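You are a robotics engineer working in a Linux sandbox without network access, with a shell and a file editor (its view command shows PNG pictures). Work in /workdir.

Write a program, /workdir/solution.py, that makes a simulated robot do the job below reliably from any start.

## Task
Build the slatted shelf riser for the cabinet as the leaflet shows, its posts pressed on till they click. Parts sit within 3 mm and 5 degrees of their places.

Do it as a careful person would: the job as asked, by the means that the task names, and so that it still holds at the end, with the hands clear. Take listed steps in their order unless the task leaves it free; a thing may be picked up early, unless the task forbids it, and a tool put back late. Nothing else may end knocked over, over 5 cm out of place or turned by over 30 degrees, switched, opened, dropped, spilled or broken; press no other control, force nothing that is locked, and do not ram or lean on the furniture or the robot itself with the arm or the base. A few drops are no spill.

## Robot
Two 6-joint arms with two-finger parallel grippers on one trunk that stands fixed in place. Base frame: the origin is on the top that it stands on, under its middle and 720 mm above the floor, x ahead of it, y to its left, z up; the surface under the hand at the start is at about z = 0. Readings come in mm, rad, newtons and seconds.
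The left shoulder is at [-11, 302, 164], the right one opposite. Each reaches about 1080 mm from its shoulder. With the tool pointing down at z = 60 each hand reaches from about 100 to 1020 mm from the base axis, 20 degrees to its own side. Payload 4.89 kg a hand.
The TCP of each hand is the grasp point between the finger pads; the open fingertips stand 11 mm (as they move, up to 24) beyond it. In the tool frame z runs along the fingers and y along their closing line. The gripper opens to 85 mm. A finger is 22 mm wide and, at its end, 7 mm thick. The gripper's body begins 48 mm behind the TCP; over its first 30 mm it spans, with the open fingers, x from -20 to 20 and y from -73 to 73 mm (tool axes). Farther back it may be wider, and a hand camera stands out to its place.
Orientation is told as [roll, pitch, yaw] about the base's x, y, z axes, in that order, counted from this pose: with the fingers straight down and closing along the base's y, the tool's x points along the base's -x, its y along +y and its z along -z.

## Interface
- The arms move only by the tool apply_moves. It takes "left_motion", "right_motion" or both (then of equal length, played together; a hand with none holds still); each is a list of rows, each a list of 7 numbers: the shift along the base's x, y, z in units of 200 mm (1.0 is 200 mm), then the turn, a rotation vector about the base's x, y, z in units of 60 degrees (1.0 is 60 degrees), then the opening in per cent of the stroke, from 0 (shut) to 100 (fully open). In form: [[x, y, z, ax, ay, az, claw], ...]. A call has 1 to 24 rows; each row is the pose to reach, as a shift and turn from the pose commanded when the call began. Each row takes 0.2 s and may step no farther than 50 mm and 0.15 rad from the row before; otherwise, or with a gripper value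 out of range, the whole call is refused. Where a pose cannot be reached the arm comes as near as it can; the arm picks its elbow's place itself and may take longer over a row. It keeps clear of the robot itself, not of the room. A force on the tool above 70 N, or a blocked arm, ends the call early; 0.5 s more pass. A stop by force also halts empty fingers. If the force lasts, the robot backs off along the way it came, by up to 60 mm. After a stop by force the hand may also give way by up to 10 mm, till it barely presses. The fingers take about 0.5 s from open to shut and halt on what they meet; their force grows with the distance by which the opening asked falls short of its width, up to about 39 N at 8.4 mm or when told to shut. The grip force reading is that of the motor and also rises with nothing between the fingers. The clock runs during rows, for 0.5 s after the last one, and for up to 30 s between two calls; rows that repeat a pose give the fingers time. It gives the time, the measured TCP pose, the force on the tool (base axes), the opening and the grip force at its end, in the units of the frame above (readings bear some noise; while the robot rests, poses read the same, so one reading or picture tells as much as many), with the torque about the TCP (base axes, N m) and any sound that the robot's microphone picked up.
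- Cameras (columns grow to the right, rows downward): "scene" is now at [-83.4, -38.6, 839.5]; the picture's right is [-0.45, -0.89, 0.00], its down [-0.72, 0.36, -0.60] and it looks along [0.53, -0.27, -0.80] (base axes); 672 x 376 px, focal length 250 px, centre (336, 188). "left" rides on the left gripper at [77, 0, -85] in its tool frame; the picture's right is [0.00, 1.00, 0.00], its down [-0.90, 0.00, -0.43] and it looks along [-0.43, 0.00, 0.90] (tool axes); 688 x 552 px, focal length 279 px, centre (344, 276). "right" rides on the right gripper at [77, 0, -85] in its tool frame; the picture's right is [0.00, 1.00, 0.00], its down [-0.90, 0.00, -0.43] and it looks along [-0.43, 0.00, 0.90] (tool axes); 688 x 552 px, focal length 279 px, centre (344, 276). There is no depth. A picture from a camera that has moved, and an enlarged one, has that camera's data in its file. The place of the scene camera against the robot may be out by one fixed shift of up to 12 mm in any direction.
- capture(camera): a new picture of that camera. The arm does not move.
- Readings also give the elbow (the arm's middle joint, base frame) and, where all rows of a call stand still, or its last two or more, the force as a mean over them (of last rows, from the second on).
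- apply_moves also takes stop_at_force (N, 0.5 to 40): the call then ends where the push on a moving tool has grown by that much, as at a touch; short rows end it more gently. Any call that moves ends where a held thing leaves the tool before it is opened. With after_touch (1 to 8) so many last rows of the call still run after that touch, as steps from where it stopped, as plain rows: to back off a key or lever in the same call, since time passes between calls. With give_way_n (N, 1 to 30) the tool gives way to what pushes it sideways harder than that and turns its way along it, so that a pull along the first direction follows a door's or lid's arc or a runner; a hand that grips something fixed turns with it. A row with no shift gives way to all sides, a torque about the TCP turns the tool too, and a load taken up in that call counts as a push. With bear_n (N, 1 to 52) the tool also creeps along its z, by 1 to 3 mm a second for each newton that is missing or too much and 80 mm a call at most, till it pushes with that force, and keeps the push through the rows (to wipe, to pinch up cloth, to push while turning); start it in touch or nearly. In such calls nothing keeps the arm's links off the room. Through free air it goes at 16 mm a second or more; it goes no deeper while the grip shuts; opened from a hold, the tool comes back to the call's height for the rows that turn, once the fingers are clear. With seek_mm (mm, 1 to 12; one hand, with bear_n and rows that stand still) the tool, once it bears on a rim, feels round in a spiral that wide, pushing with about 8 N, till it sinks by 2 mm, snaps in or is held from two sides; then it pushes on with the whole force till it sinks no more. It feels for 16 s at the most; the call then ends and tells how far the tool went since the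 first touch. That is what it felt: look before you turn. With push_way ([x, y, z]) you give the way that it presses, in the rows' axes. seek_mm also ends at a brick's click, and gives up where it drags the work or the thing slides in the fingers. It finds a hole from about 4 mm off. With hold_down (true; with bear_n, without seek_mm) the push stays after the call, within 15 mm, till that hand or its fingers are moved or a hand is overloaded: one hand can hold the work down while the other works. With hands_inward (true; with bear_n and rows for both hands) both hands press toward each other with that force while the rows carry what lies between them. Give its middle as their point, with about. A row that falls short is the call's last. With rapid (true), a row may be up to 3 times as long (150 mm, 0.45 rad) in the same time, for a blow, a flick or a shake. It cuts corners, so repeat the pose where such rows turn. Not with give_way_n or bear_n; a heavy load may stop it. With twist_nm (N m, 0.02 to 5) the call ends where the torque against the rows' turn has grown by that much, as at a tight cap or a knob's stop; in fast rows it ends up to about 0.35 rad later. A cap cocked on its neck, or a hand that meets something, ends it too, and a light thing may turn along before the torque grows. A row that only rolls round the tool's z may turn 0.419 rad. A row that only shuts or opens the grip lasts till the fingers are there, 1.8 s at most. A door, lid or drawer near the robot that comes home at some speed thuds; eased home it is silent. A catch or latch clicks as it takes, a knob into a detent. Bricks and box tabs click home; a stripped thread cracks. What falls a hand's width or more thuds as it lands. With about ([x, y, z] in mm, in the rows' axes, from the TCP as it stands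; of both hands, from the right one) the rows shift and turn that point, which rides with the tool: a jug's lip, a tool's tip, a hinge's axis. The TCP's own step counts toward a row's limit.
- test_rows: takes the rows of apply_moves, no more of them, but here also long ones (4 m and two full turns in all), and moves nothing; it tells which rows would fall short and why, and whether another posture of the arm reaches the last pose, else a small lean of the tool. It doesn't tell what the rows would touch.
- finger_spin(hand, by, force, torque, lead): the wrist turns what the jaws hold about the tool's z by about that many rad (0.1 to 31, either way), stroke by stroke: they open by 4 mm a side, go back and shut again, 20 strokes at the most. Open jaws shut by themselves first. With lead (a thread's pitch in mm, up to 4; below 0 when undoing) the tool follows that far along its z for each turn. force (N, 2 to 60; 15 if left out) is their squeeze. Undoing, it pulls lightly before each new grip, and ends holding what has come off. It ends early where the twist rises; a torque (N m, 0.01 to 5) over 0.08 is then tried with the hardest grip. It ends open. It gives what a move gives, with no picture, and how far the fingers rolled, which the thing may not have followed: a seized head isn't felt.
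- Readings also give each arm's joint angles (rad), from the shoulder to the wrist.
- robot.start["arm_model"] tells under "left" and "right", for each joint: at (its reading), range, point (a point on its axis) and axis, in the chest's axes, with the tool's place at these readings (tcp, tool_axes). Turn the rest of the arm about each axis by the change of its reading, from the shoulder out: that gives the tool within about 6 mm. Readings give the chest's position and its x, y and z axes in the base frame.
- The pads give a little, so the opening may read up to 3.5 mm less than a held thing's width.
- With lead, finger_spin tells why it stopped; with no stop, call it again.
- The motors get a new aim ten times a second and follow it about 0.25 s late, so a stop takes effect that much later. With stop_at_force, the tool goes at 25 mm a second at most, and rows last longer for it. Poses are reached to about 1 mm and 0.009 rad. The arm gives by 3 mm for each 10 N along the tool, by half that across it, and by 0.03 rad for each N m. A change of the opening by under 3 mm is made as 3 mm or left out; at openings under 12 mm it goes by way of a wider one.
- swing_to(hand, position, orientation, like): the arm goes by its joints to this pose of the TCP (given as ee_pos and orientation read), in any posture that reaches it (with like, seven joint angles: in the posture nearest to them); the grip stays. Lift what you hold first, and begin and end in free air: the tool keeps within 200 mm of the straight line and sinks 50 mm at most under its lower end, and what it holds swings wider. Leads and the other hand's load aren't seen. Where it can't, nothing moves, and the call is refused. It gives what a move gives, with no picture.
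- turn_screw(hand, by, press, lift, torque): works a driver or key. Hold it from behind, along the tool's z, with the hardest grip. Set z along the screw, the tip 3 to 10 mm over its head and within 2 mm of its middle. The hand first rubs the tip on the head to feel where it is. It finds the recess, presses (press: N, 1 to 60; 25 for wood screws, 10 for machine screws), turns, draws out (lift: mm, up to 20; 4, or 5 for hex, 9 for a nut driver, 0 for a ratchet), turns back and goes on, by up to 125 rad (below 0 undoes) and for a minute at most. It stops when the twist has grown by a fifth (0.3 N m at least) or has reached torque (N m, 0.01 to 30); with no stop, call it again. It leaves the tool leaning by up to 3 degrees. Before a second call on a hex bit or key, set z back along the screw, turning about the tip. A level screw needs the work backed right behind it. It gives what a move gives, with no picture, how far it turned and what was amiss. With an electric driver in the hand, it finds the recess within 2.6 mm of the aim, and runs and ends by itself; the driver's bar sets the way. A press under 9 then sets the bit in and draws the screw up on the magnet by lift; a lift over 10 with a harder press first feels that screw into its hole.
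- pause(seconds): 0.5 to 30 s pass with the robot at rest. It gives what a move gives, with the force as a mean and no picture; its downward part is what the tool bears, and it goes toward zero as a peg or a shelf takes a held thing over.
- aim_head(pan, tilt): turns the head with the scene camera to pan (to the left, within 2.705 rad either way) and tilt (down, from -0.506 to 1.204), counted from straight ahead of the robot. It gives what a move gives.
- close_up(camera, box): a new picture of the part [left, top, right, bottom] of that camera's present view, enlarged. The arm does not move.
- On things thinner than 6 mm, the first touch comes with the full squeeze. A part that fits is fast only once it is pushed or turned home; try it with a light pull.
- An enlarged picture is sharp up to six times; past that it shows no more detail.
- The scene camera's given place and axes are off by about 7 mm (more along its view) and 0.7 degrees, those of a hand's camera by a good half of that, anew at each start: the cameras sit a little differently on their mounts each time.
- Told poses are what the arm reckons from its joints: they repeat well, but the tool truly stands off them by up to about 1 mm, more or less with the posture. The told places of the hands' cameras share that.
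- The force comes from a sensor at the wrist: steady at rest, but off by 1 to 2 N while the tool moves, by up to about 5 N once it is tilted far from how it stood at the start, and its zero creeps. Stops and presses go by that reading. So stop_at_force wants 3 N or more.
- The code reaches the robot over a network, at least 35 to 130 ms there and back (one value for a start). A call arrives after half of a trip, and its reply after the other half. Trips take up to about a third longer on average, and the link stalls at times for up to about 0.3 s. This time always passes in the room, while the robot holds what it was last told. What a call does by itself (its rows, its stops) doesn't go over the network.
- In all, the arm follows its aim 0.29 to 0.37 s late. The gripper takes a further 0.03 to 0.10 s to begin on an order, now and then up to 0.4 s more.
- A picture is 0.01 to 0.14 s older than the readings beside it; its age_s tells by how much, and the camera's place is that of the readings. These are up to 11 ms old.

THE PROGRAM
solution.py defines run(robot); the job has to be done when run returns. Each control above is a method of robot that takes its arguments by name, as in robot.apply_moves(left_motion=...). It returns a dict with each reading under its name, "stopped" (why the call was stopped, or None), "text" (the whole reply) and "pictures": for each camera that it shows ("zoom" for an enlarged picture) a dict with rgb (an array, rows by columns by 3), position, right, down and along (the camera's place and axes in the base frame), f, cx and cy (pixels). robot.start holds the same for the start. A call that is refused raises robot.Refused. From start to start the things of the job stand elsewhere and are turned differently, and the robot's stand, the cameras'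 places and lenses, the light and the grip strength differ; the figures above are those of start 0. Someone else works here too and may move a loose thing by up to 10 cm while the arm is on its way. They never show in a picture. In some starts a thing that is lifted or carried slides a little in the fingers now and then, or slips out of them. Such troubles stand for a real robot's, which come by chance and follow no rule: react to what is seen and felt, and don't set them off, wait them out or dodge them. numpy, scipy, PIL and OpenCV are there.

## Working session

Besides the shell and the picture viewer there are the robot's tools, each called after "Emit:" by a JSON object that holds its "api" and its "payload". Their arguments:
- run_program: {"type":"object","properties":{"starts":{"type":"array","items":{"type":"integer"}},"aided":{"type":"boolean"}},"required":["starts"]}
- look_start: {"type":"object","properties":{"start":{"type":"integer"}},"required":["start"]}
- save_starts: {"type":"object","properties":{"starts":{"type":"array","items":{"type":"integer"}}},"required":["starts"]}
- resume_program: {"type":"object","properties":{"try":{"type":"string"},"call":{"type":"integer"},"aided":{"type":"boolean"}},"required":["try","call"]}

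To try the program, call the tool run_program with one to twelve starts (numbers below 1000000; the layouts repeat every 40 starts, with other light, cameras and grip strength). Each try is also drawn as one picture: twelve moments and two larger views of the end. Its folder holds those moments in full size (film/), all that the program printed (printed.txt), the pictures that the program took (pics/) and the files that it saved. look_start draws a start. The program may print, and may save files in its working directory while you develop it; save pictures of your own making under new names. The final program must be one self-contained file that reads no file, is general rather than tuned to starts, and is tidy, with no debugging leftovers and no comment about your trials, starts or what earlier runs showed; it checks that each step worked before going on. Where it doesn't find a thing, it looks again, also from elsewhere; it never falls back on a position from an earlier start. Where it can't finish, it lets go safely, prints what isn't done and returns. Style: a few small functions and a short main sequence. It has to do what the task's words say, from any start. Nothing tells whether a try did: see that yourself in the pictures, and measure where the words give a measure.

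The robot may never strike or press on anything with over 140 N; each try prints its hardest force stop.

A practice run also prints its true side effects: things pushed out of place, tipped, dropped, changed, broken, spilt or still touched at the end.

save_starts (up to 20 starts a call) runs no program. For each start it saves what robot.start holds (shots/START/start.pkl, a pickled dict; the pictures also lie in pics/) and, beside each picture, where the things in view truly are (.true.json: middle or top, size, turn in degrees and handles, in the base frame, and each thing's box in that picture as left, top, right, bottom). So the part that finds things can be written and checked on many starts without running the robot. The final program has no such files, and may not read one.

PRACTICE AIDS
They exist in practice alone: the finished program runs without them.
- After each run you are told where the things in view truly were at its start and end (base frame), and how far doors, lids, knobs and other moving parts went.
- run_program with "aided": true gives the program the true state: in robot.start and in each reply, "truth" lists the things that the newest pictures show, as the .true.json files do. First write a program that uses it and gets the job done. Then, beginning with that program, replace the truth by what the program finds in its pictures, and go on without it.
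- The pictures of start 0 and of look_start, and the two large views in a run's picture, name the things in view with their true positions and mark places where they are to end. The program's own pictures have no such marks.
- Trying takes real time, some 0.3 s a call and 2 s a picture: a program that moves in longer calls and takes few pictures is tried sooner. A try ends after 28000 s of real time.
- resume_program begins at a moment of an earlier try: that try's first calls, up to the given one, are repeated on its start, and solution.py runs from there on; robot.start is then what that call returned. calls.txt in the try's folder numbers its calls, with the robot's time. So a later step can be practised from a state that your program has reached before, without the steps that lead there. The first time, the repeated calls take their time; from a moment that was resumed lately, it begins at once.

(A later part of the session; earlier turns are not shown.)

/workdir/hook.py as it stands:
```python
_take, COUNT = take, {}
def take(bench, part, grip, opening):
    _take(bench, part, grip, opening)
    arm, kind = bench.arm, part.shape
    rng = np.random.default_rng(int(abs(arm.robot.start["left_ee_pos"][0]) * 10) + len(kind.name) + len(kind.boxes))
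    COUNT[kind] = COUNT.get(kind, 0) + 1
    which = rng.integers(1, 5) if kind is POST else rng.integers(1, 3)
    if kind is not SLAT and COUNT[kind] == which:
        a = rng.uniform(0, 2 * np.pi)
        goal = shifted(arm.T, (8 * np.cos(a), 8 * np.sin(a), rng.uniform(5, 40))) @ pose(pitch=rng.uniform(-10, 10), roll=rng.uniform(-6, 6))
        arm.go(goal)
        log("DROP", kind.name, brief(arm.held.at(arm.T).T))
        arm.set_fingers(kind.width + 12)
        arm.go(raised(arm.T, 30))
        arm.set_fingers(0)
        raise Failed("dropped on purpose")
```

```bash
cd /workdir
for s in 21 23 24; do echo "#### $s"; grep -v "^  [rl] t" runs/019_start$s/log.txt | awk '/DROP|slipped/{c=22} c&&c--' | cut -c1-260; done
```

```text
#### 21
FAILED the post slipped out
frame 0.83 [396.38 -465.95 0.11 -2.76 0. 0.]
fixed [array([532., -466., 0.]), array([320., -216., 177.]), array([314., -778., 165.])] [[40. 116. 141.]]
loose post[273,-739,53,-12,0,0](0.6,0.8) post[370,-764,53,-15,0,0](0.75,0.5) post[385,-706,53,-15,0,0](0.78,0.6) slat[323,-167,19,-2,0,1](0.99,0.0) slat[324,-120,19,-2,0,2](0.94,0.0) slat[318,-308,19,-2,0,1](0.82,0.0) slat[320,-261,19,-2,0,1](0.87,0.0) slat[32
slide: radius 234.0 margin 9.0 -> 235.0 9.0 0.0 [0. 4. 0.]
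===== post [502.63 -556.68 66.6]
loose post[273,-739,54,-14,0,0](0.72,1.0)
plan post 3 10 grip [0. 0. 40. 0. 0. 0.] 34 pick [273. -739. 94. -14. -0. 0.] put [503. -557. 107. -3. 0. 0.] [-34. 443. 349. 0. 0. 31.]
take 0.97 [(48, 48), (30, 30)] [0.18 0.03 -0.01 -0.16 -0.06 -0.77]
in hand 0.9 [(60, 66), (35, 35)] [-0.03 0.21 0.11 -0.01 0.17 -0.] 0 2.0
frame near 0.73 [-0. 0. -0.06] [0.29 -0.35 -0.37] -0.26
lined up 0 [0.6 0.24]
lowered [0.39 1.34]
pressed 1 [0.68 -0.26]
===== post [511.32 -386.24 66.23]
plan post 3 11 grip [0. 0. 40. 0. 0. 0.] 34 pick [385. -706. 93. -15. 0. -0.] put [511. -386. 106. -3. 0. -0.] [-13. 432. 348. 0. -0. 10.]
take 0.94 [(46, 48), (29, 30)] [0.36 0.08 -0.02 0.07 -0.06 -0.04]
in hand 0.89 [(62, 66), (32, 35)] [0.04 0.21 0.08 -0.12 0.32 0.01] 0 2.0
frame near 0.73 [0. 0. 0.04] [-0.05 0.23 0.22] -0.04
lined up 2 [0.51 -0.23]
lowered [0.51 0.77]
pressed 2 [0.13 -0.83]
DROP rail [316.4 -811.41 68.07 165.22 8.31 -3.72]
FAILED dropped on purpose
frame 0.79 [396.39 -465.44 -0.04 -3.16 0.02 -0.01]
fixed [array([532., -466., 0.]), array([320., -216., 177.]), array([314., -778., 165.])] [[40. 116. 141.]]
loose slat[323,-167,19,-2,0,1](0.99,0.0) slat[325,-120,19,-2,0,2](0.98,0.0) slat[318,-308,19,-2,0,1](0.8,0.0) slat[320,-261,19,-2,0,1](0.9,0.0) slat[321,-214,19,178,0,-1](0.89,0.0) rail[340,-942,26,25,-1,-2](0.79,2.8) rail[316,-815,31,158,0,0](0.79,2.5)
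===== rail [506.76 -471.52 125.93]
loose rail[316,-815,31,158,0,0](0.75,4.1)
plan rail 3 10 grip [-20. 0. 16. 180. 0. 0.] 34 pick [334. -822. 46. -22. 0. 0.] put [508. -452. 141. 87. 0. 0.] [-21. 429. 383. 0. -0. 108.]
take 0.83 [(68, 68), (98, 118)] [-0.3 -0.13 0.07 -0.02 -0.03 -0.01]
in hand 0.82 [(69, 75), (131, 159)] [0.51 0.22 0.98 0.01 -2.65 -0.16] 0 4.5
frame near 0.77 [0.01 -0.03 -0.21] [-0.13 -0.42 -0.15] -0.25
lined up 1 [0.62 0.35]
lowered [0.87 12.38]
pressed 4 [1. 1.32]
in hand 0.81 [(66, 75), (133, 164)] [0.22 -0.01 0.37 -0.05 0.27 0.05] 0 4.5
frame near 0.61 [-0. 0. 0.07] [0.18 -0.08 -0.07] -0.32
seen [0.98 0.98]
===== rail [286.17 -459.32 125.66]
loose rail[340,-942,25,24,-1,0](0.75,4.0)
plan rail 3 9 grip [20. 0. 16. 0. 0. 0.] 34 pick [358. -933. 41. 24. -1. -0.] put [287. -439. 141. 87. -0. -0.] [-41. 185. 383. -0. 0. 128.]
take 0.78 [(68, 68), (92, 118)] [0.19 0.35 0.11 0.05 -0.01 0.03]
in hand 0.74 [(72, 75), (123, 165)] [1.05 0.19 1.29 0.01 -2.67 -0.12] 0 4.5
#### 23
DROP post [285.69 -640.46 79.86 0.52 -2.41 -4.3]
FAILED dropped on purpose
frame 0.8 [389.09 -465.46 -0.22 83.67 -0.01 0.02]
fixed [array([534., -451., 0.]), array([314., -162., 3.]), array([340., -728., 0.])] [[40. 222.5 141.]]
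loose post[390,-641,53,91,0,0](0.81,0.8) post[290,-701,53,1,0,0](0.91,0.8) post[390,-701,53,0,0,0](0.77,0.7) slat[311,-113,18,3,0,2](0.9,0.0) slat[313,-160,19,3,0,0](0.98,0.0) slat[318,-254,19,3,0,0](0.89,0.0) slat[308,-66,18,3,0,1](0.92,0.0) slat[316,-207,19,
slide: radius 232.0 margin 9.0 -> 236.0 13.0 0.0 [4. 4. 0.]
===== post [461.91 -584.72 66.23]
loose post[291,-701,54,0,0,0](0.71,1.0)
plan post 3 9 grip [0. 0. 40. 0. 0. 0.] 34 pick [291. -701. 94. -0. 0. 0.] put [462. -585. 106. -6. 0. 0.] [-40. 413. 348. 0. 0. 34.]
take 0.86 [(42, 48), (30, 30)] [0.17 0.09 -0.01 0.01 -0.01 0.47]
in hand 0.97 [(65, 66), (35, 35)] [-0.05 -0.38 0.36 0.12 -0.07 -0.] 0 2.0
frame near 0.77 [-0.01 -0.01 -0.03] [0.62 -0.18 0.19] -0.07
lined up 0 [0.5 -0.3]
lowered [0.38 1.2]
pressed 1 [0.04 -0.2]
===== post [487. -365.26 66.42]
plan post 3 10 grip [0. 0. 40. -90. 0. 0.] 34 pick [390. -641. 93. 1. 0. 0.] put [487. -365. 106. -6. 0. 0.] [-11. 409. 348. 0. 0. 4.]
take 0.97 [(48, 48), (30, 30)] [-0.33 -1.04 -0.02 -0.11 0.03 -0.51]
in hand 0.94 [(63, 66), (35, 35)] [-0.21 -0.3 -0.15 -0.11 -0.05 -0.03] 0 2.0
frame near 0.74 [0.01 0. 0.06] [-0.14 0.1 -0.28] -0.36
lined up 0 [0.31 0.44]
lowered [0.81 1.04]
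DROP rail [312.96 -898.36 54.99 173.01 3.32 -2.12]
FAILED dropped on purpose
frame 0.79 [388.85 -464.7 -0.24 83.4 0.02 0.06]
fixed [array([534., -451., 0.]), array([314., -162., 3.]), array([338., -728., 0.])] [[40. 222.5 141.]]
loose slat[311,-113,19,3,0,2](0.9,0.0) slat[313,-160,19,3,0,0](0.98,0.0) slat[318,-254,19,3,0,0](0.9,0.0) slat[308,-66,19,3,0,1](0.94,0.0) slat[316,-207,19,3,0,1](0.96,0.0) rail[313,-898,24,173,0,0](0.86,2.8)
===== rail [401.68 -354.89 125.72]
loose rail[314,-898,23,173,0,0](0.8,4.5)
plan rail 3 11 grip [-20. 0. 16. 180. 0. 0.] 34 pick [334. -901. 39. -7. 0. 0.] put [422. -357. 141. -7. 0. -0.] [-12. 342. 383. 0. -0. 5.]
take 0.75 [(68, 68), (92, 122)] [-0.53 0.09 0.06 -0.07 -0. 0.02]
in hand 0.76 [(59, 65), (104, 136)] [0.05 -0.35 -0.2 -0.09 -0.2 0.02] 0 4.5
frame near 0.84 [0.02 -0.05 0.03] [0.37 -0.06 -0.13] -0.41
lined up 0 [0.54 0.57]
lowered [0.58 -0.]
pressed 4 [0.63 -0.]
in hand 0.88 [(65, 65), (121, 136)] [-0. -0.02 -0. -0.05 0.05 0.05] 0 4.5
frame near 0.72 [0. -0. -0.01] [0.11 -0.23 0.14] -0.27
seen [0.53 -0.15]
frame 0.77 [388.91 -464.54 -0.16 83.37 -0.01 0.06]
check 0.79 [(144, 164), (207, 261)] [0.6 -0.] [-0. 0.3 -0.4 0.7 -0.2 -0.]
check 0.77 [(144, 164), (198, 258)] [0.5 0.4] [-0.1 -0.2 -0.3 -0.5 -0.5 -0.]
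===== slat [468.53 -473.82 140.25]
plan slat 3 12 grip [-15. 0. 14. 0. 0. 0.] 37 pick [303. -254. 33. 3. 0. 0.] put [467. -489. 155. 83. -0. 0.] [-29. 390. 397. 0. -0. 112.]
#### 24
DROP post [288.45 -689.27 89.71 -1.89 -7.91 -1.89]
FAILED dropped on purpose
frame 0.87 [381.59 -508.46 -0.22 91.92 -0. 0.]
fixed [array([522., -508., 0.]), array([330., -234., 0.]), array([336., -782., 0.])] [[40. 120.5 141.]]
loose post[288,-753,53,-1,0,0](0.84,0.7) post[388,-754,53,0,0,0](0.7,0.5) slat[332,-185,18,-1,0,1](0.99,0.0) slat[331,-279,18,-1,0,0](0.89,0.0) slat[333,-138,18,-1,0,1](0.99,0.0) slat[331,-326,18,179,0,-1](0.81,0.0) slat[332,-231,18,-1,0,1](0.82,0.0) rail[300,
slide: radius 233.0 margin 24.0 -> 237.0 24.0 0.0 [4. 0. 0.]
===== post [470.76 -616.04 66.27]
loose post[288,-753,52,0,0,0](0.82,1.0)
plan post 3 9 grip [0. 0. 40. 0. 0. 0.] 34 pick [288. -753. 92. -0. 0. 0.] put [471. -616. 106. 2. 0. 0.] [-43. 435. 348. 0. 0. 45.]
take 0.86 [(42, 48), (30, 30)] [0.65 0.19 0.02 -0.18 0.07 -0.88]
in hand 0.84 [(59, 66), (30, 35)] [-0.18 0.36 0.01 -0.1 -0.23 0.] 0 2.0
frame near 0.77 [-0. 0. -0.04] [0.34 0.26 0.09] -0.13
lined up 0 [0.45 0.09]
lowered [0.43 0.39]
pressed 1 [1.06 -0.71]
===== post [463.83 -394.9 66.36]
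plan post 3 10 grip [0. 0. 40. 0. 0. 0.] 34 pick [388. -754. 93. 0. -0. 0.] put [464. -395. 106. 2. 0. 0.] [-16. 382. 348. 0. -0. 18.]
take 0.97 [(48, 48), (30, 30)] [0.5 -0.1 0.02 -0.08 0.02 -1.35]
in hand 0.9 [(60, 66), (33, 35)] [0.02 0.35 0.24 -0.07 0.49 0.01] 0 2.0
frame near 0.82 [-0.01 -0. -0.02] [0.11 -0.25 0.41] 0.29
lined up 1 [0.14 -0.19]
lowered [0.57 0.71]
```

```bash
cd /workdir; for s in 25 27 30; do echo "#### $s"; grep -v "^  [rl] t" runs/019_start$s/log.txt | awk '/DROP|slipped/{c=26} c&&c--' | cut -c1-260; done
```

```text
#### 25
DROP post [285.12 -747.77 109.87 -0.11 -5.1 -0.23]
FAILED dropped on purpose
frame 0.87 [377.08 -551.98 -0.25 90.69 0. 0.01]
fixed [array([528., -550., 0.]), array([328., -828., 0.]), array([332., -272., 177.])] [[40. 220.5 141.]]
loose post[377,-739,53,2,0,0](0.71,0.6) post[278,-800,53,0,0,0](0.82,0.5) slat[337,-177,19,-3,0,1](0.99,0.0) slat[329,-318,18,-3,0,1](0.78,0.0) slat[332,-271,18,-3,0,0](0.98,0.0) slat[327,-364,18,-3,0,1](0.97,0.0) slat[334,-223,18,-3,0,1](0.82,0.0) rail[329,-8
slide: radius 231.0 margin 27.0 -> 235.0 27.0 0.0 [4. 0. 0.]
===== post [463.93 -661.44 66.24]
loose post[278,-800,53,1,0,0](0.88,1.0)
plan post 3 9 grip [0. 0. 40. 0. 0. 0.] 34 pick [278. -800. 93. 1. 0. 0.] put [464. -661. 106. 1. 0. -0.] [-47. 451. 348. 0. -0. 48.]
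take 0.96 [(47, 48), (30, 30)] [0.05 0.1 -0.01 0.09 -0.09 -0.29]
in hand 0.78 [(52, 66), (35, 35)] [-0.11 -0.15 0.17 0.18 -0.24 -0.] 0 2.0
frame near 0.82 [-0. -0.01 -0.04] [0.43 0.15 -0.] -0.26
lined up 0 [0.57 -0.71]
lowered [0.29 1.19]
pressed 1 [0.13 0.09]
===== post [461.84 -440.3 66.22]
plan post 3 10 grip [0. 0. 40. 0. 0. 0.] 34 pick [377. -739. 93. 2. 0. 0.] put [462. -440. 106. 1. 0. -0.] [-22. 379. 348. 0. -0. 23.]
take 0.88 [(43, 48), (30, 30)] [0.67 0.02 -0.01 -0.09 -0.05 -1.09]
in hand 0.81 [(54, 66), (35, 35)] [0.07 -0.23 0.44 -0.03 -0.3 -0.02] 0 2.0
frame near 0.84 [0.01 0. -0.04] [0.25 -0.19 0.08] -0.19
lined up 0 [0.65 -0.3]
lowered [0.66 1.4]
pressed 2 [0.67 -0.]
===== post [293.46 -663.31 66.32]
loose post[439,-798,18,-55,80,-57](0.79,0.2)
NO PLAN post [438.74 -797.98 18.43 -54.86 79.66 -57.25]
#### 27
DROP post [296.54 -640.69 113.38 90.37 4.01 1.21]
FAILED dropped on purpose
frame 0.8 [334.17 -468.11 0.03 89.83 0.03 0.02]
fixed [array([440., -449., 0.]), array([244., -724., 0.]), array([226., -158., 6.])] [[40. 221.5 141.]]
loose slat[211,-63,18,6,0,1](0.93,0.0) slat[216,-110,18,6,0,3](0.73,0.0) slat[221,-157,19,6,0,1](0.74,0.0) slat[232,-250,18,7,0,1](0.7,0.0) slat[227,-204,18,7,0,1](0.79,0.0) rail[195,-890,24,13,0,-2](0.76,2.7) rail[367,-708,14,91,0,86](0.67,4.2) post[260,-754,
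slide: radius 181.0 margin 7.0 -> 181.0 7.0 0.0 [0. 0. 0.]
===== post [248.36 -578.32 66.61]
loose post[311,-696,13,-174,-86,-83](0.97,0.3)
  r no way [16. -0. 41. 180. -45. 0.] [-73. 546. 202. 44. 5. -0.] [-36. 136. 279. -30. -35. -45.]
  r no way [16. -0. 41. 180. -45. 0.] [-73. 546. 202. 44. 5. -0.] [-36. 136. 279. -30. -35. -45.]
NO PLAN post [311.36 -695.68 13.18 -174.05 -86.14 -83.01]
loose post[261,-754,13,178,-83,-90](0.72,0.3)
  r no way [16. -0. 41. 180. -45. 0.] [-86. 556. 199. 45. 9. 1.] [-36. 136. 279. -30. -35. -45.]
  r no way [16. -0. 41. 180. -45. 0.] [-86. 556. 199. 45. 9. 1.] [-36. 136. 279. -30. -35. -45.]
NO PLAN post [261.45 -753.74 13.27 178.29 -82.6 -89.72]
frame 0.79 [334.03 -468.11 0.08 89.85 0.02 0.01]
fixed [array([440., -449., 0.]), array([244., -724., 0.]), array([226., -160., 6.])] [[40. 221.5 141.]]
loose slat[211,-64,19,6,0,1](0.86,0.0) slat[216,-110,19,6,0,2](0.74,0.0) slat[221,-157,19,6,0,1](0.74,0.0) slat[232,-250,18,7,0,1](0.68,0.0) slat[227,-204,18,7,0,1](0.75,0.0) rail[195,-890,24,13,0,-2](0.77,2.8) rail[367,-708,13,91,0,85](0.65,4.2) post[310,-696
loose post[312,-695,14,-170,-81,-87](0.99,0.3)
  r no way [16. -0. 41. 180. -45. 0.] [-75. 541. 201. 45. 8. 5.] [-36. 136. 279. -30. -35. -45.]
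  r no way [16. -0. 41. 180. -45. 0.] [-75. 541. 201. 45. 8. 5.] [-36. 136. 279. -30. -35. -45.]
NO PLAN post [312.15 -695.28 13.51 -170.37 -81.06 -86.73]
loose post[261,-754,13,-180,-84,-92](0.91,0.3)
  r no way [16. -0. 41. 180. -45. 0.] [-86. 558. 199. 45. 8. 0.] [-36. 136. 279. -30. -35. -45.]
  r no way [16. -0. 41. 180. -45. 0.] [-86. 558. 199. 45. 8. 0.] [-36. 136. 279. -30. -35. -45.]
NO PLAN post [261.16 -753.62 13.2 -179.69 -83.97 -91.76]
#### 30
DROP post [375.28 -637.48 85.95 89.18 4.79 -5.]
FAILED dropped on purpose
frame 0.8 [389.99 -450.24 -0.33 91.92 -0.01 0.02]
fixed [array([517., -437., 0.]), array([340., -172., 0.]), array([328., -720., 0.])] [[40. 158.5 141.]]
loose slat[340,-76,19,0,0,1](0.86,0.0) slat[339,-170,19,0,0,0](0.99,0.0) slat[340,-264,19,0,0,0](0.98,0.0) slat[339,-123,19,0,0,1](0.94,0.0) slat[340,-217,19,0,0,0](0.82,0.0) rail[407,-769,29,9,4,0](0.75,3.5) rail[227,-822,28,174,3,1](0.74,1.2) post[344,-692,1
slide: radius 232.0 margin 21.0 -> 236.0 19.0 0.0 [4. 0. 0.]
===== post [308.27 -563.56 66.18]
loose post[345,-693,13,155,-79,-89](0.91,0.5)
  r no way [16. -0. 41. 180. -45. 0.] [-86. 464. 198. 39. 26. -14.] [-23. 206. 279. -23. -40. -57.]
plan post -2 13 grip [16. -0. 41. 180. -45. 0.] 26 pick [325. -729. 29. -103. 44. 15.] put [309. -580. 108. 92. -45. 0.] [-71. 396. 279. 44. 12. 168.]
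take 0.79 [(45, 48), (24, 30)] [-0.03 0.13 0.38 -0.26 0.06 -0.08]
in hand 0.83 [(65, 66), (17, 20)] [0.48 0.08 0.5 0.12 0.92 -0.13] 0 2.0
frame near 0.78 [0. -0.02 -0.03] [-0.15 0.59 0.32] 0.02
lined up 0 [0.5 -0.41]
lowered [0.38 1.19]
pressed 3 [1.21 0.16]
===== post [300.82 -342.09 66.56]
loose post[394,-733,35,-85,60,-174](0.74,-0.1)
NO PLAN post [393.89 -733.21 35.19 -84.67 59.8 -173.92]
frame 0.8 [389.66 -450.39 -0.17 92.04 -0.01 0.01]
fixed [array([517., -437., 0.]), array([342., -172., 0.]), array([328., -720., 0.])] [[40. 158.5 141.]]
loose slat[340,-76,19,0,0,1](0.88,0.0) slat[340,-170,19,0,0,0](0.99,0.0) slat[340,-264,19,0,0,0](0.98,0.0) slat[340,-123,19,0,0,2](0.95,0.0) slat[340,-217,19,0,0,0](0.82,0.0) rail[407,-769,29,9,4,1](0.79,2.6) rail[227,-821,28,174,3,1](0.72,0.4) post[394,-733,3
loose post[394,-733,36,-84,60,-174](0.78,-0.1)
NO PLAN post [393.94 -733.2 35.72 -84.49 59.67 -173.76]
frame 0.81 [389.67 -450.52 -0.33 92.06 -0.01 0.04]
fixed [array([517., -437., 0.]), array([340., -172., 0.]), array([328., -720., 0.])] [[40. 158.5 141.]]
```

```bash
cd /workdir; echo "#### 21"; grep -B6 -A2 "slipped" runs/019_start21/log.txt | cut -c1-330; echo "#### 24"; tail -42 runs/019_start24/log.txt | cut -c1-300; echo '### 25'; grep -E "^loose" runs/019_start25/log.txt | sed -E 's/(slat|rail)\[[^ ]*//g' | cut -c1-200 | head -12
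```

```text
#### 21
  r t=73.9/238 to [287.9 -680.7 148.2 -14. -0.1 -0.1] e [0. 0.2 0.2 0.3 0.2 0.2] F [-0.2 -0.3 0.2] gap 34.8 
take 0.9 [(44, 48), (30, 30)] [0.2 -0.09 0. 0.01 0.01 -0.86]
  r t=77.1/247 to [288.2 -680.6 93.2 -14.9 -0.1 -0.1] e [0.5 -0.4 -0. 0.2 0.2 0.2] F [0. 0. 0.4] gap 34.8 {'stop_at_force': 6} 
  r t=78.6/253 to [288.6 -681. 93.2 -14.7 0.1 0.] e [0. 0. 0.1 -0. -0. -0.] F [-0.1 -0.3 0.5] gap 19.2 
  r t=80.1/259 to [288.6 -681. 113.3 -14.7 0.1 0.] e [-0.2 0.3 -0.6 0.1 -0. -0.] F [-0.2 -0.5 -0.2] gap 18.7 
  r t=81.6/265 to [291.9 -687.9 145.3 -14.7 -5.9 -4.5] e [0.1 0.1 0.5 -0.4 -0.1 0.2] F [0.3 0.2 -0.2] gap 0.0 {'stopped': 'stopped in row 4 (right hand): the held thing left the tool; the commanded pose is now the measured one'}
FAILED the post slipped out
  r t=83.1/268 to [292. -687.8 145.8 -14.5 -6.1 -4.9] e [0. 0. 0. 0. 0. 0.] F [0. 0.7 -0.2] gap 10.1 
  r t=85.2/272 to [287.6 -681.8 245. -14.5 -6.1 -4.9] e [-0.2 0.2 -0.2 0. 0. 0.] F [0. 0.5 -0.4] gap 10.1 
#### 24
frame 0.85 [381.64 -508.36 -0.08 91.88 0.01 0.03]
fixed [array([522., -508., 0.]), array([332., -234., 0.]), array([336., -782., 0.])] [[40. 120.5 141.]]
loose slat[332,-184,19,-1,0,1](0.99,0.0) slat[331,-279,19,-1,0,0](0.86,0.0) slat[333,-138,19,-1,0,1](0.99,0.0) slat[331,-326,19,179,0,-1](0.81,0.0) slat[332,-231,18,-1,0,1](0.82,0.0) rail[300,-921,27,20,-2,-3](0.79,3.0) rail[242,-814,29,170,3,0](0.76,3.0) post[448,-694,18,180,-84,2](0.71,-0.0) post[
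slide: radius 233.0 margin 25.0 -> 237.0 25.0 0.0 [4. 0. 0.]
===== post [299.85 -621.59 66.48]
  r t=230.8/796 to [371.5 -645.4 245. 0. 0. 0.] e [-0. 0.2 0.3 0. 0.2 -0.1] F [0.5 0.6 0.7] gap 85.2 {'stops so far': '1'}
  r t=233.2/802 to [371.5 -745.4 245. 0. 0. 0.] e [0.6 -0.3 -0.6 -0.1 0. -0.1] F [0.2 -0.4 0.2] gap 85.2 {'stops so far': '1'}
loose post[347,-694,23,-146,-77,-37](0.9,0.1)
plan post 3 11 grip [1. -0. 42. 180. -30. 0.] 34 pick [388. -697. 32. 7. 49. 12.] put [298. -622. 109. 2. -30. -0.] [-95. 195. 319. 4. 30. 98.]
  r t=238.2/816 to [429.4 -703.9 67.1 6.9 48.7 12.3] e [-0.1 0.1 0.5 -0.2 -0. -0.1] F [0.1 -1. 4.9] gap 33.6 {'stops so far': '1'}
take 0.79 [(47, 48), (24, 30)] [-0.08 0.48 0.51 -0.04 0.05 -0.14]
  r t=241.5/826 to [388.4 -697.6 31.6 6.7 48.7 12.1] e [-0.5 0.2 0.2 -0.1 0. -0.] F [0.1 -0.9 3.9] gap 33.6 {'stop_at_force': 6} {'stops so far': '1'}
  r t=243.0/832 to [387.9 -697.4 31.8 6.5 48.7 11.9] e [0.1 0. -0.1 0. 0. 0.] F [0.3 -0.7 4.] gap 19.2 {'stops so far': '1'}
  r t=244.6/841 to [388. -697.4 51.7 6.5 48.7 11.9] e [-0.3 -0.1 -0.1 0.4 0.1 0.] F [0.3 -0.6 3.4] gap 19.2 {'stops so far': '1'}
  r t=250.2/872 to [298.3 -621.6 145. 1.9 -30. -0.] e [0.3 0.4 0.1 -0.1 0.1 -0.1] F [0.7 2.6 -0.5] gap 19.2 {'stops so far': '1'}
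in hand 0.96 [(69, 70), (25, 25)] [0.14 0.15 0.45 0.05 0.65 -0.04] 0 2.0
frame near 0.83 [0.02 -0.02 0.] [0.61 0.59 0.01] -0.0
  r t=252.2/883 to [298.8 -621.2 133.5 1.8 -30.6 0.1] e [0.6 -0.4 0.3 -0.1 -0.1 -0.3] F [0.6 2.2 -0.8] gap 19.2 {'stops so far': '1'}
  r t=253.3/888 to [298.8 -621.2 133.5 1.8 -30.6 0.1] e [-0.2 -0.1 -0.3 -0.1 -0.1 0.2] F [0.9 1.9 -1.2] gap 19.2 {'stops so far': '1'}
lined up 1 [0.27 -0.3]
  r t=256.0/903 to [298.6 -621.3 106. 2.1 -30.7 0.] e [0. -0.3 5. -0.1 -0.1 -0.1] F [0.8 1.6 0.6] gap 19.2 {'stop_at_force': 6} {'stopped': 'touch', 'stops so far': '1'}
lowered [0.71 2.01]
  r t=257.6/912 to [298.6 -621.6 108. 2.1 -30.8 -0.1] e [-0.1 -0.4 2.8 0.1 -0.1 -0.] F [1. 3.7 8.3] gap 19.2 {'stops so far': '1'}
  r t=259.2/923 to [298.5 -622. 107.8 2. -30.9 0.1] e [-0.1 -0.4 2.6 0.2 -0.1 -0.] F [0. 5.6 17.8] gap 19.2 {'stops so far': '1'}
  r t=260.7/933 to [298.4 -622.4 107.4 1.9 -31. 0.2] e [-0.6 0.3 2. -0.2 -0.1 0.2] F [-3.8 8.9 25.1] gap 18.8 {'heard': 'snap', 'stops so far': '1'}
  r t=262.3/944 to [297.8 -622.1 118.1 2.2 -31.1 0.] e [0.5 0.1 -8.2 -0.1 0.3 -0.1] F [-2.3 -0.3 -1.6] gap 18.8 {'stops so far': '1'}
pressed 3 [1.12 0.91]
  r t=263.9/949 to [298.3 -622. 109.9 2.2 -30.8 -0.1] e [1. 0.7 0. 0. -0. -0.] F [0.4 1.8 -0.4] gap 27.2 {'stops so far': '1'}
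  r t=265.4/954 to [271.1 -622.3 157.1 2.2 -30.8 -0.1] e [-0.2 0.5 0.5 0.3 0.1 -0.1] F [0.6 1.4 -0.7] gap 27.2 {'stops so far': '1'}
===== post [293.19 -400.12 66.54]
  r t=268.8/963 to [473.1 -643.5 245. 0. 0. 0.] e [0.1 -0.4 -0. -0.1 -0.1 0.2] F [0.1 0.3 0.9] gap 27.2 {'stops so far': '1'}
  r t=271.2/969 to [473.1 -743.5 245. 0. 0. 0.] e [-0.4 -0.3 -0.2 -0. -0.1 -0.3] F [0.6 0.6 0.7] gap 27.2 {'stops so far': '1'}
loose post[448,-695,19,126,-80,55](0.81,0.2)
plan post -2 12 grip [16. -0. 41. 180. -45. 0.] 34 pick [488. -691. 40. -6. 38. -11.] put [293. -384. 108. -88. -45. -0.] [17. 277. 279. 14. -43. -110.]
  r t=275.9/984 to [522.1 -684.9 82. -6.4 38.5 -10.9] e [0.6 -0.7 7. 0.2 -5.3 0.5] F [-11.5 -1.9 23.8] gap 34.4 {'stops so far': '1'}
take 0.67 [(48, 48), (20, 30)] [-0.05 -0.46 0.14 0.22 0.09 0.12]
  r t=277.1/990 to [487.7 -690.9 39.7 -6.1 38.4 -10.8] e [34.7 6. 47.9 0.2 -6.5 0.6] F [-4.5 2.3 6.3] gap 34.4 {'stop_at_force': 6} {'stopped': 'touch', 'stops so far': '1'}
FAILED something is in the fingers' way to the post
  r t=278.5/995 to [522.4 -684.9 87.6 -4.9 32. -9.8] e [0.1 -0.9 0.3 -0.2 0.4 0.3] F [-4.1 1.5 6.7] gap 34.4 {'stops so far': '1'}
  r t=280.0/1001 to [552.2 -678.6 245. -4.8 32.4 -10.1] e [-8.3 -0.7 -121.6 0.1 1. -0.5] F [-1.4 -0.9 2.8] gap 34.4 {'stopped': 'stopped in row 5 (right hand): the arm was blocked (hand on something outside); the commanded pose is now the ', 'stops so far': '2'}
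  r t=281.3/1005 to [543.9 -679.3 123.4 -5.3 33.4 -10.] e [0.2 0.2 -0.1 0. -0. -0.] F [-1. -0.9 2.6] gap 34.4 {'stops so far': '2'}
  r t=282.3/1009 to [574.7 -672.3 245. -5.3 33.4 -10.] e [-31.4 -5.2 -119.2 0.3 0.1 0.] F [-0.7 0. 2.4] gap 34.4 {'stopped': 'stopped in row 2 (right hand): the arm was blocked (hand on something outside); the commanded pose is now the ', 'hardest press of base, trunk o': '43 N', 'stops so far': '3'
### 25
loose post[277,-740,53,-1,0,0](0.84,0.7) post[377,-739,53,2,0,0](0.78,0.6) post[278,-799,53,0,0,1](0.83,0.5) post[378,-799,53,91,0,0](0.72,0.4)       
loose post[377,-739,53,2,0,0](0.71,0.6) post[278,-800,53,0,0,0](0.82,0.5)        post[325,-798,13,60,-89,78](0.73,0.1) post[439,-797,18,-18,84,-20](0.82,-0.1)
loose post[278,-800,53,1,0,0](0.88,1.0)
loose post[439,-798,18,-55,80,-57](0.79,0.2)
loose post[326,-796,12,-138,-78,-84](0.79,0.1)
loose        post[438,-797,18,-13,83,-16](0.81,-0.0) post[325,-798,13,80,-89,58](0.74,0.0)
loose post[439,-796,18,49,81,46](0.95,0.2)
loose post[326,-796,13,-134,-80,-88](0.73,0.1)
loose        post[325,-798,13,68,-89,70](0.73,0.0)
loose post[326,-796,12,-136,-78,-86](0.78,0.1)
loose        post[325,-798,13,66,-89,72](0.81,0.1)
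loose post[326,-796,13,-137,-78,-85](0.78,0.2)
```

View /workdir/runs/019_start24/film.png

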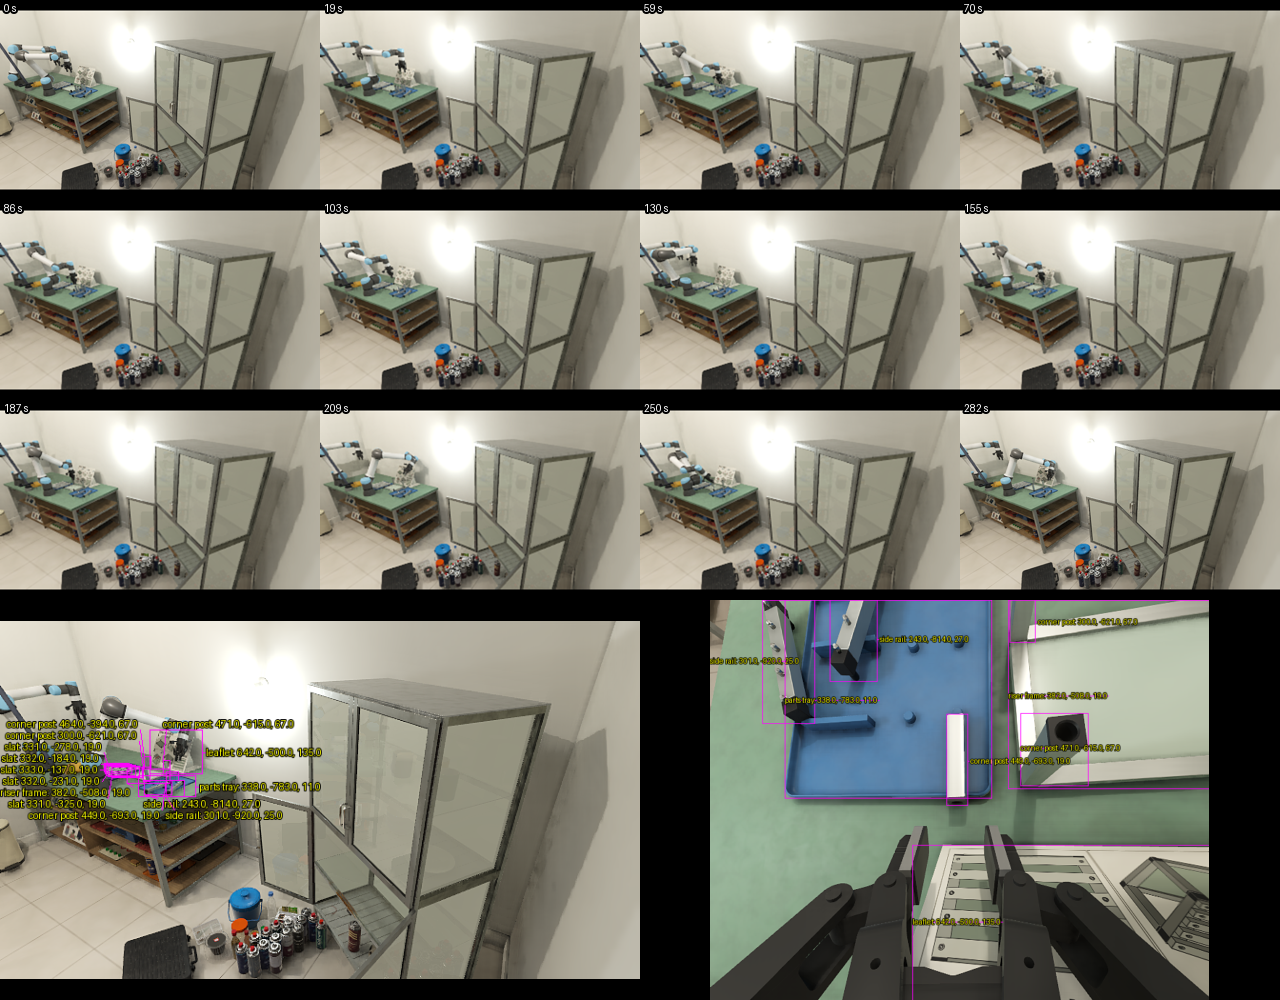

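```bash
cd /workdir; grep -B8 -A4 "FAILED the hand did not" runs/019_start24/log.txt | cut -c1-300; echo; grep -h "^plan" runs/01[5-8]*/log.txt | awk '{print $2,$3}' | sort | uniq -c; grep -H "^plan [a-z]* [-0]" runs/01[5-8]*/log.txt | cut -c1-200; echo; for r in runs/01[6-9]*; do grep -m1 "^fixed" $r/log.txt | sed -E 's/array//g; s/^fixed \[\(\[([^]]*)\].*\[\[(.*)\]\]/\1 \2/' | tr '\n' ' '; echo $r; done; grep -h leaflet /tmp/sum.txt | awk '{print $1,$4,$5,$6,$7,$9,$10,$11}' | tr '\n' ';'; cat t_plan.py; grep -A3 "loose post" runs/019_start21/log.txt | grep -o "post\[[^ ]*" | head -20
```

```text
  r t=192.9/677 to [464.5 -395.1 106.4 2.1 -0.2 -0.1] e [0. 0.1 0. -0. 0. 0.] F [0.8 0.3 -0.2] gap 27.2 
  r t=194.4/680 to [464.3 -394.9 161.4 2.1 -0.2 -0.1] e [-0. -0.2 -0.2 0. -0.1 0.] F [0.7 0.6 0.] gap 27.2 
===== post [300.21 -621.59 66.8]
  r t=198.3/691 to [371.5 -645.3 245. 0. 0. 0.] e [0.1 0.2 0.1 -0.2 0. -0.1] F [0.9 -0.3 0.4] gap 27.2 
  r t=200.6/699 to [371.5 -745.3 245. 0. 0. 0.] e [-0.3 -0.2 0.1 0. 0. -0.1] F [0.3 0.2 0.1] gap 27.2 
loose post[347,-694,23,-155,-78,-28](0.81,0.2)
plan post 3 11 grip [1. -0. 42. 180. -30. 0.] 34 pick [388. -697. 31. 4. 49. 8.] put [299. -622. 109. 2. -30. -0.] [-95. 195. 319. 4. 30. 97.]
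  r t=205.0/715 to [429.8 -702.9 66.9 3.5 49.3 8.5] e [0.9 -0.1 50.9 0.3 0.7 -0.2] F [0.4 -0.8 3.4] gap 34.4 {'stopped': 'stopped in row 15 (right hand): the arm was blocked; the commanded pose is now the measured one', 'stops so far': '1'}
FAILED the hand did not get where it was sent
  r t=206.4/720 to [430.7 -703.1 117.8 3.7 50. 8.9] e [0.1 -0.3 0. 0. -0. -0.] F [0.5 -0.6 3.8] gap 34.4 {'stops so far': '1'}
  r t=208.9/727 to [472.9 -709.2 245. 3.7 50. 8.9] e [-0.6 -0. -0. -0.1 -0.2 0.1] F [0.9 -0.6 2.8] gap 34.4 {'stops so far': '1'}
  r t=212.4/737 to [340. -850. 320. 0. 8. 0.] e [0.4 0. 0.6 0.1 -0. -0.] F [0.1 -0.5 0.3] gap 85.2 {'stops so far': '1'}
  r t=215.2/747 to [340. -640. 320. 0. 8. 0.] e [-0. 0.1 -0.4 -0.1 0. 0.] F [0.2 -0.1 0.9] gap 85.2 {'stops so far': '1'}

    112 post 3
     64 rail 3
    133 slat 3

488., -450., 0. 40. 221. 141. runs/016_start40
521., -472., 0. 40. 75.5 141. runs/016_start41
512., -455., 0. 40. 221.5 141. runs/016_start43
508., -449., 0. 40. 220. 141. runs/016_start44
524., -496., 0. 40. 221.5 141. runs/016_start56
513., -454., 0. 40. 221.5 141. runs/016_start69
535., -451., 0. 40. 221.5 141. runs/016_start74
463., -405., 0. 40. 223.5 141. runs/016_start79
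runs/017_start56
529., -443., 0. 40. 127.5 141. runs/018_start45
481., -451., 0. 40. 221.5 141. runs/018_start46
419., -399., 0. 40. 37.5 141. runs/018_start47
535., -451., 0. 40. 221.5 141. runs/018_start48
514., -457., 0. 40. 221.5 141. runs/018_start49
515., -449., 0. 40. 157.5 141. runs/018_start50
520., -501., 0. 40. 164. 141. runs/018_start52
466., -451., 0. 40. 221.5 141. runs/018_start53
530., -399., 0. 40. 224.5 141. runs/018_start57
533., -446., 0. 40. 222.5 141. runs/018_start59
526., -451., 0. 40. 222.5 141. runs/018_start60
524., -496., 0. 40. 220.5 141. runs/018_start96
532., -466., 0. 40. 116. 141. runs/019_start21
534., -451., 0. 40. 222.5 141. runs/019_start23
522., -508., 0. 40. 120.5 141. runs/019_start24
528., -550., 0. 40. 220.5 141. runs/019_start25
440., -449., 0. 40. 221.5 141. runs/019_start27
517., -437., 0. 40. 158.5 141. runs/019_start30
0 [(580, -411, 133, -91, {(420, 193, 265)};3 [(604, -437, 133, -89, {(420, 193, 265)};4 [(607, -510, 133, -85, {(420, 193, 265)};6 [(572, -418, 133, -87, {(420, 193, 265)};7 [(514, -376, 133, -91, {(420, 193, 265)};8 [(626, -408, 133, -88, {(420, 193, 265)};11 [(619, -627, 133, -90, {(420, 193, 265)};15 [(616, -505, 133, -86, {(420, 193, 265)};16 [(618, -516, 133, -89, {(420, 193, 265)};17 [(628, -275, 133, -91, {(420, 193, 265)};19 [(629, -411, 133, -92, {(420, 193, 265)};20 [(614, -385, 133, -87, {(420, 193, 265)};24 [(616, -507, 133, -93, {(420, 193, 265)};29 [(612, -529, 133, -86, {(420, 193, 265)};30 [(611, -453, 133, -92, {(420, 193, 265)};35 [(620, -416, 133, -90, {(420, 193, 265)};37 [(628, -460, 133, -90, {(420, 193, 265)};38 [(610, -391, 133, -91, {(420, 193, 265)};39 [(558, -340, 133, -90, {(420, 193, 265)};import os; os.chdir('/tmp'); import sys; sys.path.insert(0,'/workdir')
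import solution as S, pickle, numpy as np, time
S.LOG=sys.stdout
class R:
    start=pickle.load(open('/workdir/shots/16/start.pkl','rb'))
    def test_rows(self,**k): return {'text':'ok'}
arm=S.Arm(R(),'right')
print(arm.posture(arm.T), np.degrees(R.start['right_joint angles']))
frame=S.Thing(S.frame_with(S.SEATS[:5]),S.pose((375,-518,0),87.7))
things=[frame,S.Thing(S.TRAY,S.pose((326,-782,0))),S.Thing(S.TRAY,S.pose((324,-224,0))),S.Thing(S.Shape([((40,0,141),(80,440,282),3)]),S.pose((523,-497,0),pitch=20))]
part=S.Thing(S.RAIL,S.pose((363,-900,23),148,3,57))
t=time.time()
seat=frame.T@S.SEATS[5].T
print(len(S.rank_transfers(arm,part,seat,[])))
grip,op,target=S.plan_transfer(arm,part,seat,things,[])
print(time.time()-t)
h=S.Held(part,grip)
for T in arm.route(target@grip,part.T@grip,h): print(S.brief(T@S.DOWN).round(),arm.posture(T).round(),round(h.at(T).lowest),round(S.clearance(arm,T,19,things)))
for g,o,tg in S.rank_transfers(arm,part,seat,[])[:60:2]:
    print(S.brief(g@S.DOWN).round(),o,arm.posture(tg@g).round(),[round(S.clearance(arm,T,gap,things+more),1) for T,gap,more in ((part.T@g,o,[part]),(tg@g,27,[]))])
post[273,-739,53,-13,0,0](0.66,0.6)
post[370,-764,53,-14,0,0](0.75,0.4)
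post[385,-706,53,-14,0,0](0.79,0.5)
post[288,-681,53,76,0,0](0.85,0.7)
post[273,-739,53,-12,0,0](0.6,0.8)
post[370,-764,53,-15,0,0](0.75,0.5)
post[385,-706,53,-15,0,0](0.78,0.6)
post[242,-693,13,-98,88,94](0.73,-0.0)
post[273,-739,54,-14,0,0](0.72,1.0)
post[243,-692,14,80,81,-88](0.78,0.8)
```

```bash
cd /workdir; python3 - <<'E'
import cv2,numpy as np
ims=[]
for r in ['019_start24','018_start47','016_start41','019_start21','018_start45','018_start49']:
    im=cv2.imread(f'runs/{r}/free.png'); im=cv2.resize(im,None,fx=0.6,fy=0.6); cv2.putText(im,r[4:],(5,20),0,0.6,(0,0,255),2); ims.append(im)
cv2.imwrite('/tmp/o.png',np.hstack(ims))
E
ls runs/019_start24/pics | head -30; cat dbg.py; cat t_search.py
```

```text
000_left.json
000_left.png
000_right.json
000_right.png
000_scene.json
000_scene.png
005_right.json
005_right.png
008_right.json
008_right.png
012_right.json
012_right.png
015_right.json
015_right.png
019_right.json
019_right.png
023_right.json
023_right.png
026_right.json
026_right.png
032_right.json
032_right.png
049_right.json
049_right.png
053_right.json
053_right.png
058_right.json
058_right.png
073_right.json
073_right.png
from vis import *
import vis
def draw(view,things,others=(),hand=False,k=1,wire=False,reach=1.5):
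    im=np.ascontiguousarray(np.clip(view.rgb,0,255).astype(np.uint8)); im=cv2.resize(im,None,fx=k,fy=k,interpolation=cv2.INTER_CUBIC)
    P=lambda p:tuple(int(round(x*16)) for x in (np.clip(p,-3000,3000)+0.5)*k-0.5)
    for t in list(things)+([view.hand] if hand else []):
        if wire or t is view.hand:
            for c in t.shape.corners:
                px,d=view.project(apply(t.T,c))
                for a,b in itertools.combinations(range(8),2):
                    if a^b in (1,2,4) and min(d[a],d[b])>5: cv2.line(im,P(px[a]),P(px[b]),(255,255,0) if t is view.hand else (255,0,0),1,cv2.LINE_AA,4)
            continue
        ch,li=expected_edges(view,t,[o for o in list(things)+list(others) if o is not t])
        if not len(ch): continue
        px,_=view.project(apply(t.T,t.shape.points[ch]))
        pts,n,tg=match_edges(view,t,ch,li,reach)
        for p in tg: cv2.circle(im,P(p),24,(0,255,0),-1,cv2.LINE_AA,4)
        for p in px: cv2.circle(im,P(p),20,(255,0,0),-1,cv2.LINE_AA,4)
    return im
def sheet(ims,path,cols=3,sc=1):
    h=max(i.shape[0] for i in ims); w=max(i.shape[1] for i in ims)
    W=np.zeros((h*((len(ims)+cols-1)//cols),w*cols,3),np.uint8)
    for i,m in enumerate(ims): W[(i//cols)*h:(i//cols)*h+m.shape[0],(i%cols)*w:(i%cols)*w+m.shape[1]]=m
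    if sc!=1: W=cv2.resize(W,None,fx=sc,fy=sc,interpolation=cv2.INTER_AREA)
    cv2.imwrite(path,W[...,::-1])
np.set_printoptions(precision=2,suppress=True,linewidth=150)
import json,pickle,glob
from PIL import Image
def load(p,gap):
    d=json.load(open(p+'.json')); d['rgb']=np.array(Image.open(p+'.png').convert('RGB')); return View(d,gap)
def brief(T):
    return np.r_[T[:3, 3], Rotation.from_matrix(T[:3, :3]).as_euler("ZYX", degrees=True)]
# re-run the finder on the first survey of recorded runs
from show import *
import time
for run in sys.argv[1:]:
    R=records(run); i=next(i for i,r in enumerate(R) if r['tag']=='loose'); old,vs=get(R[i]); fr,_=get(R[i-1])
    g=Ground(vs,apply(fr[0].T,SIGNS*(126,101,0)))
    trays=[Thing(TRAY,pose((*T[:2,3],0),heading(T[:3,0]))) for T in match_pattern(vs,TRAY_PATTERN,2)]
    t=time.time(); f=search([POST]*4+[RAIL]*2+[SLAT]*5,vs,fr+trays,g)
    print(run,len(old),len(f),round(time.time()-t),' '.join(f"{p.shape.name[0]}{p.note}{min(norm(p.place-o.place) for o in old):.1f}".replace(' ','') for p in f),flush=True)
```

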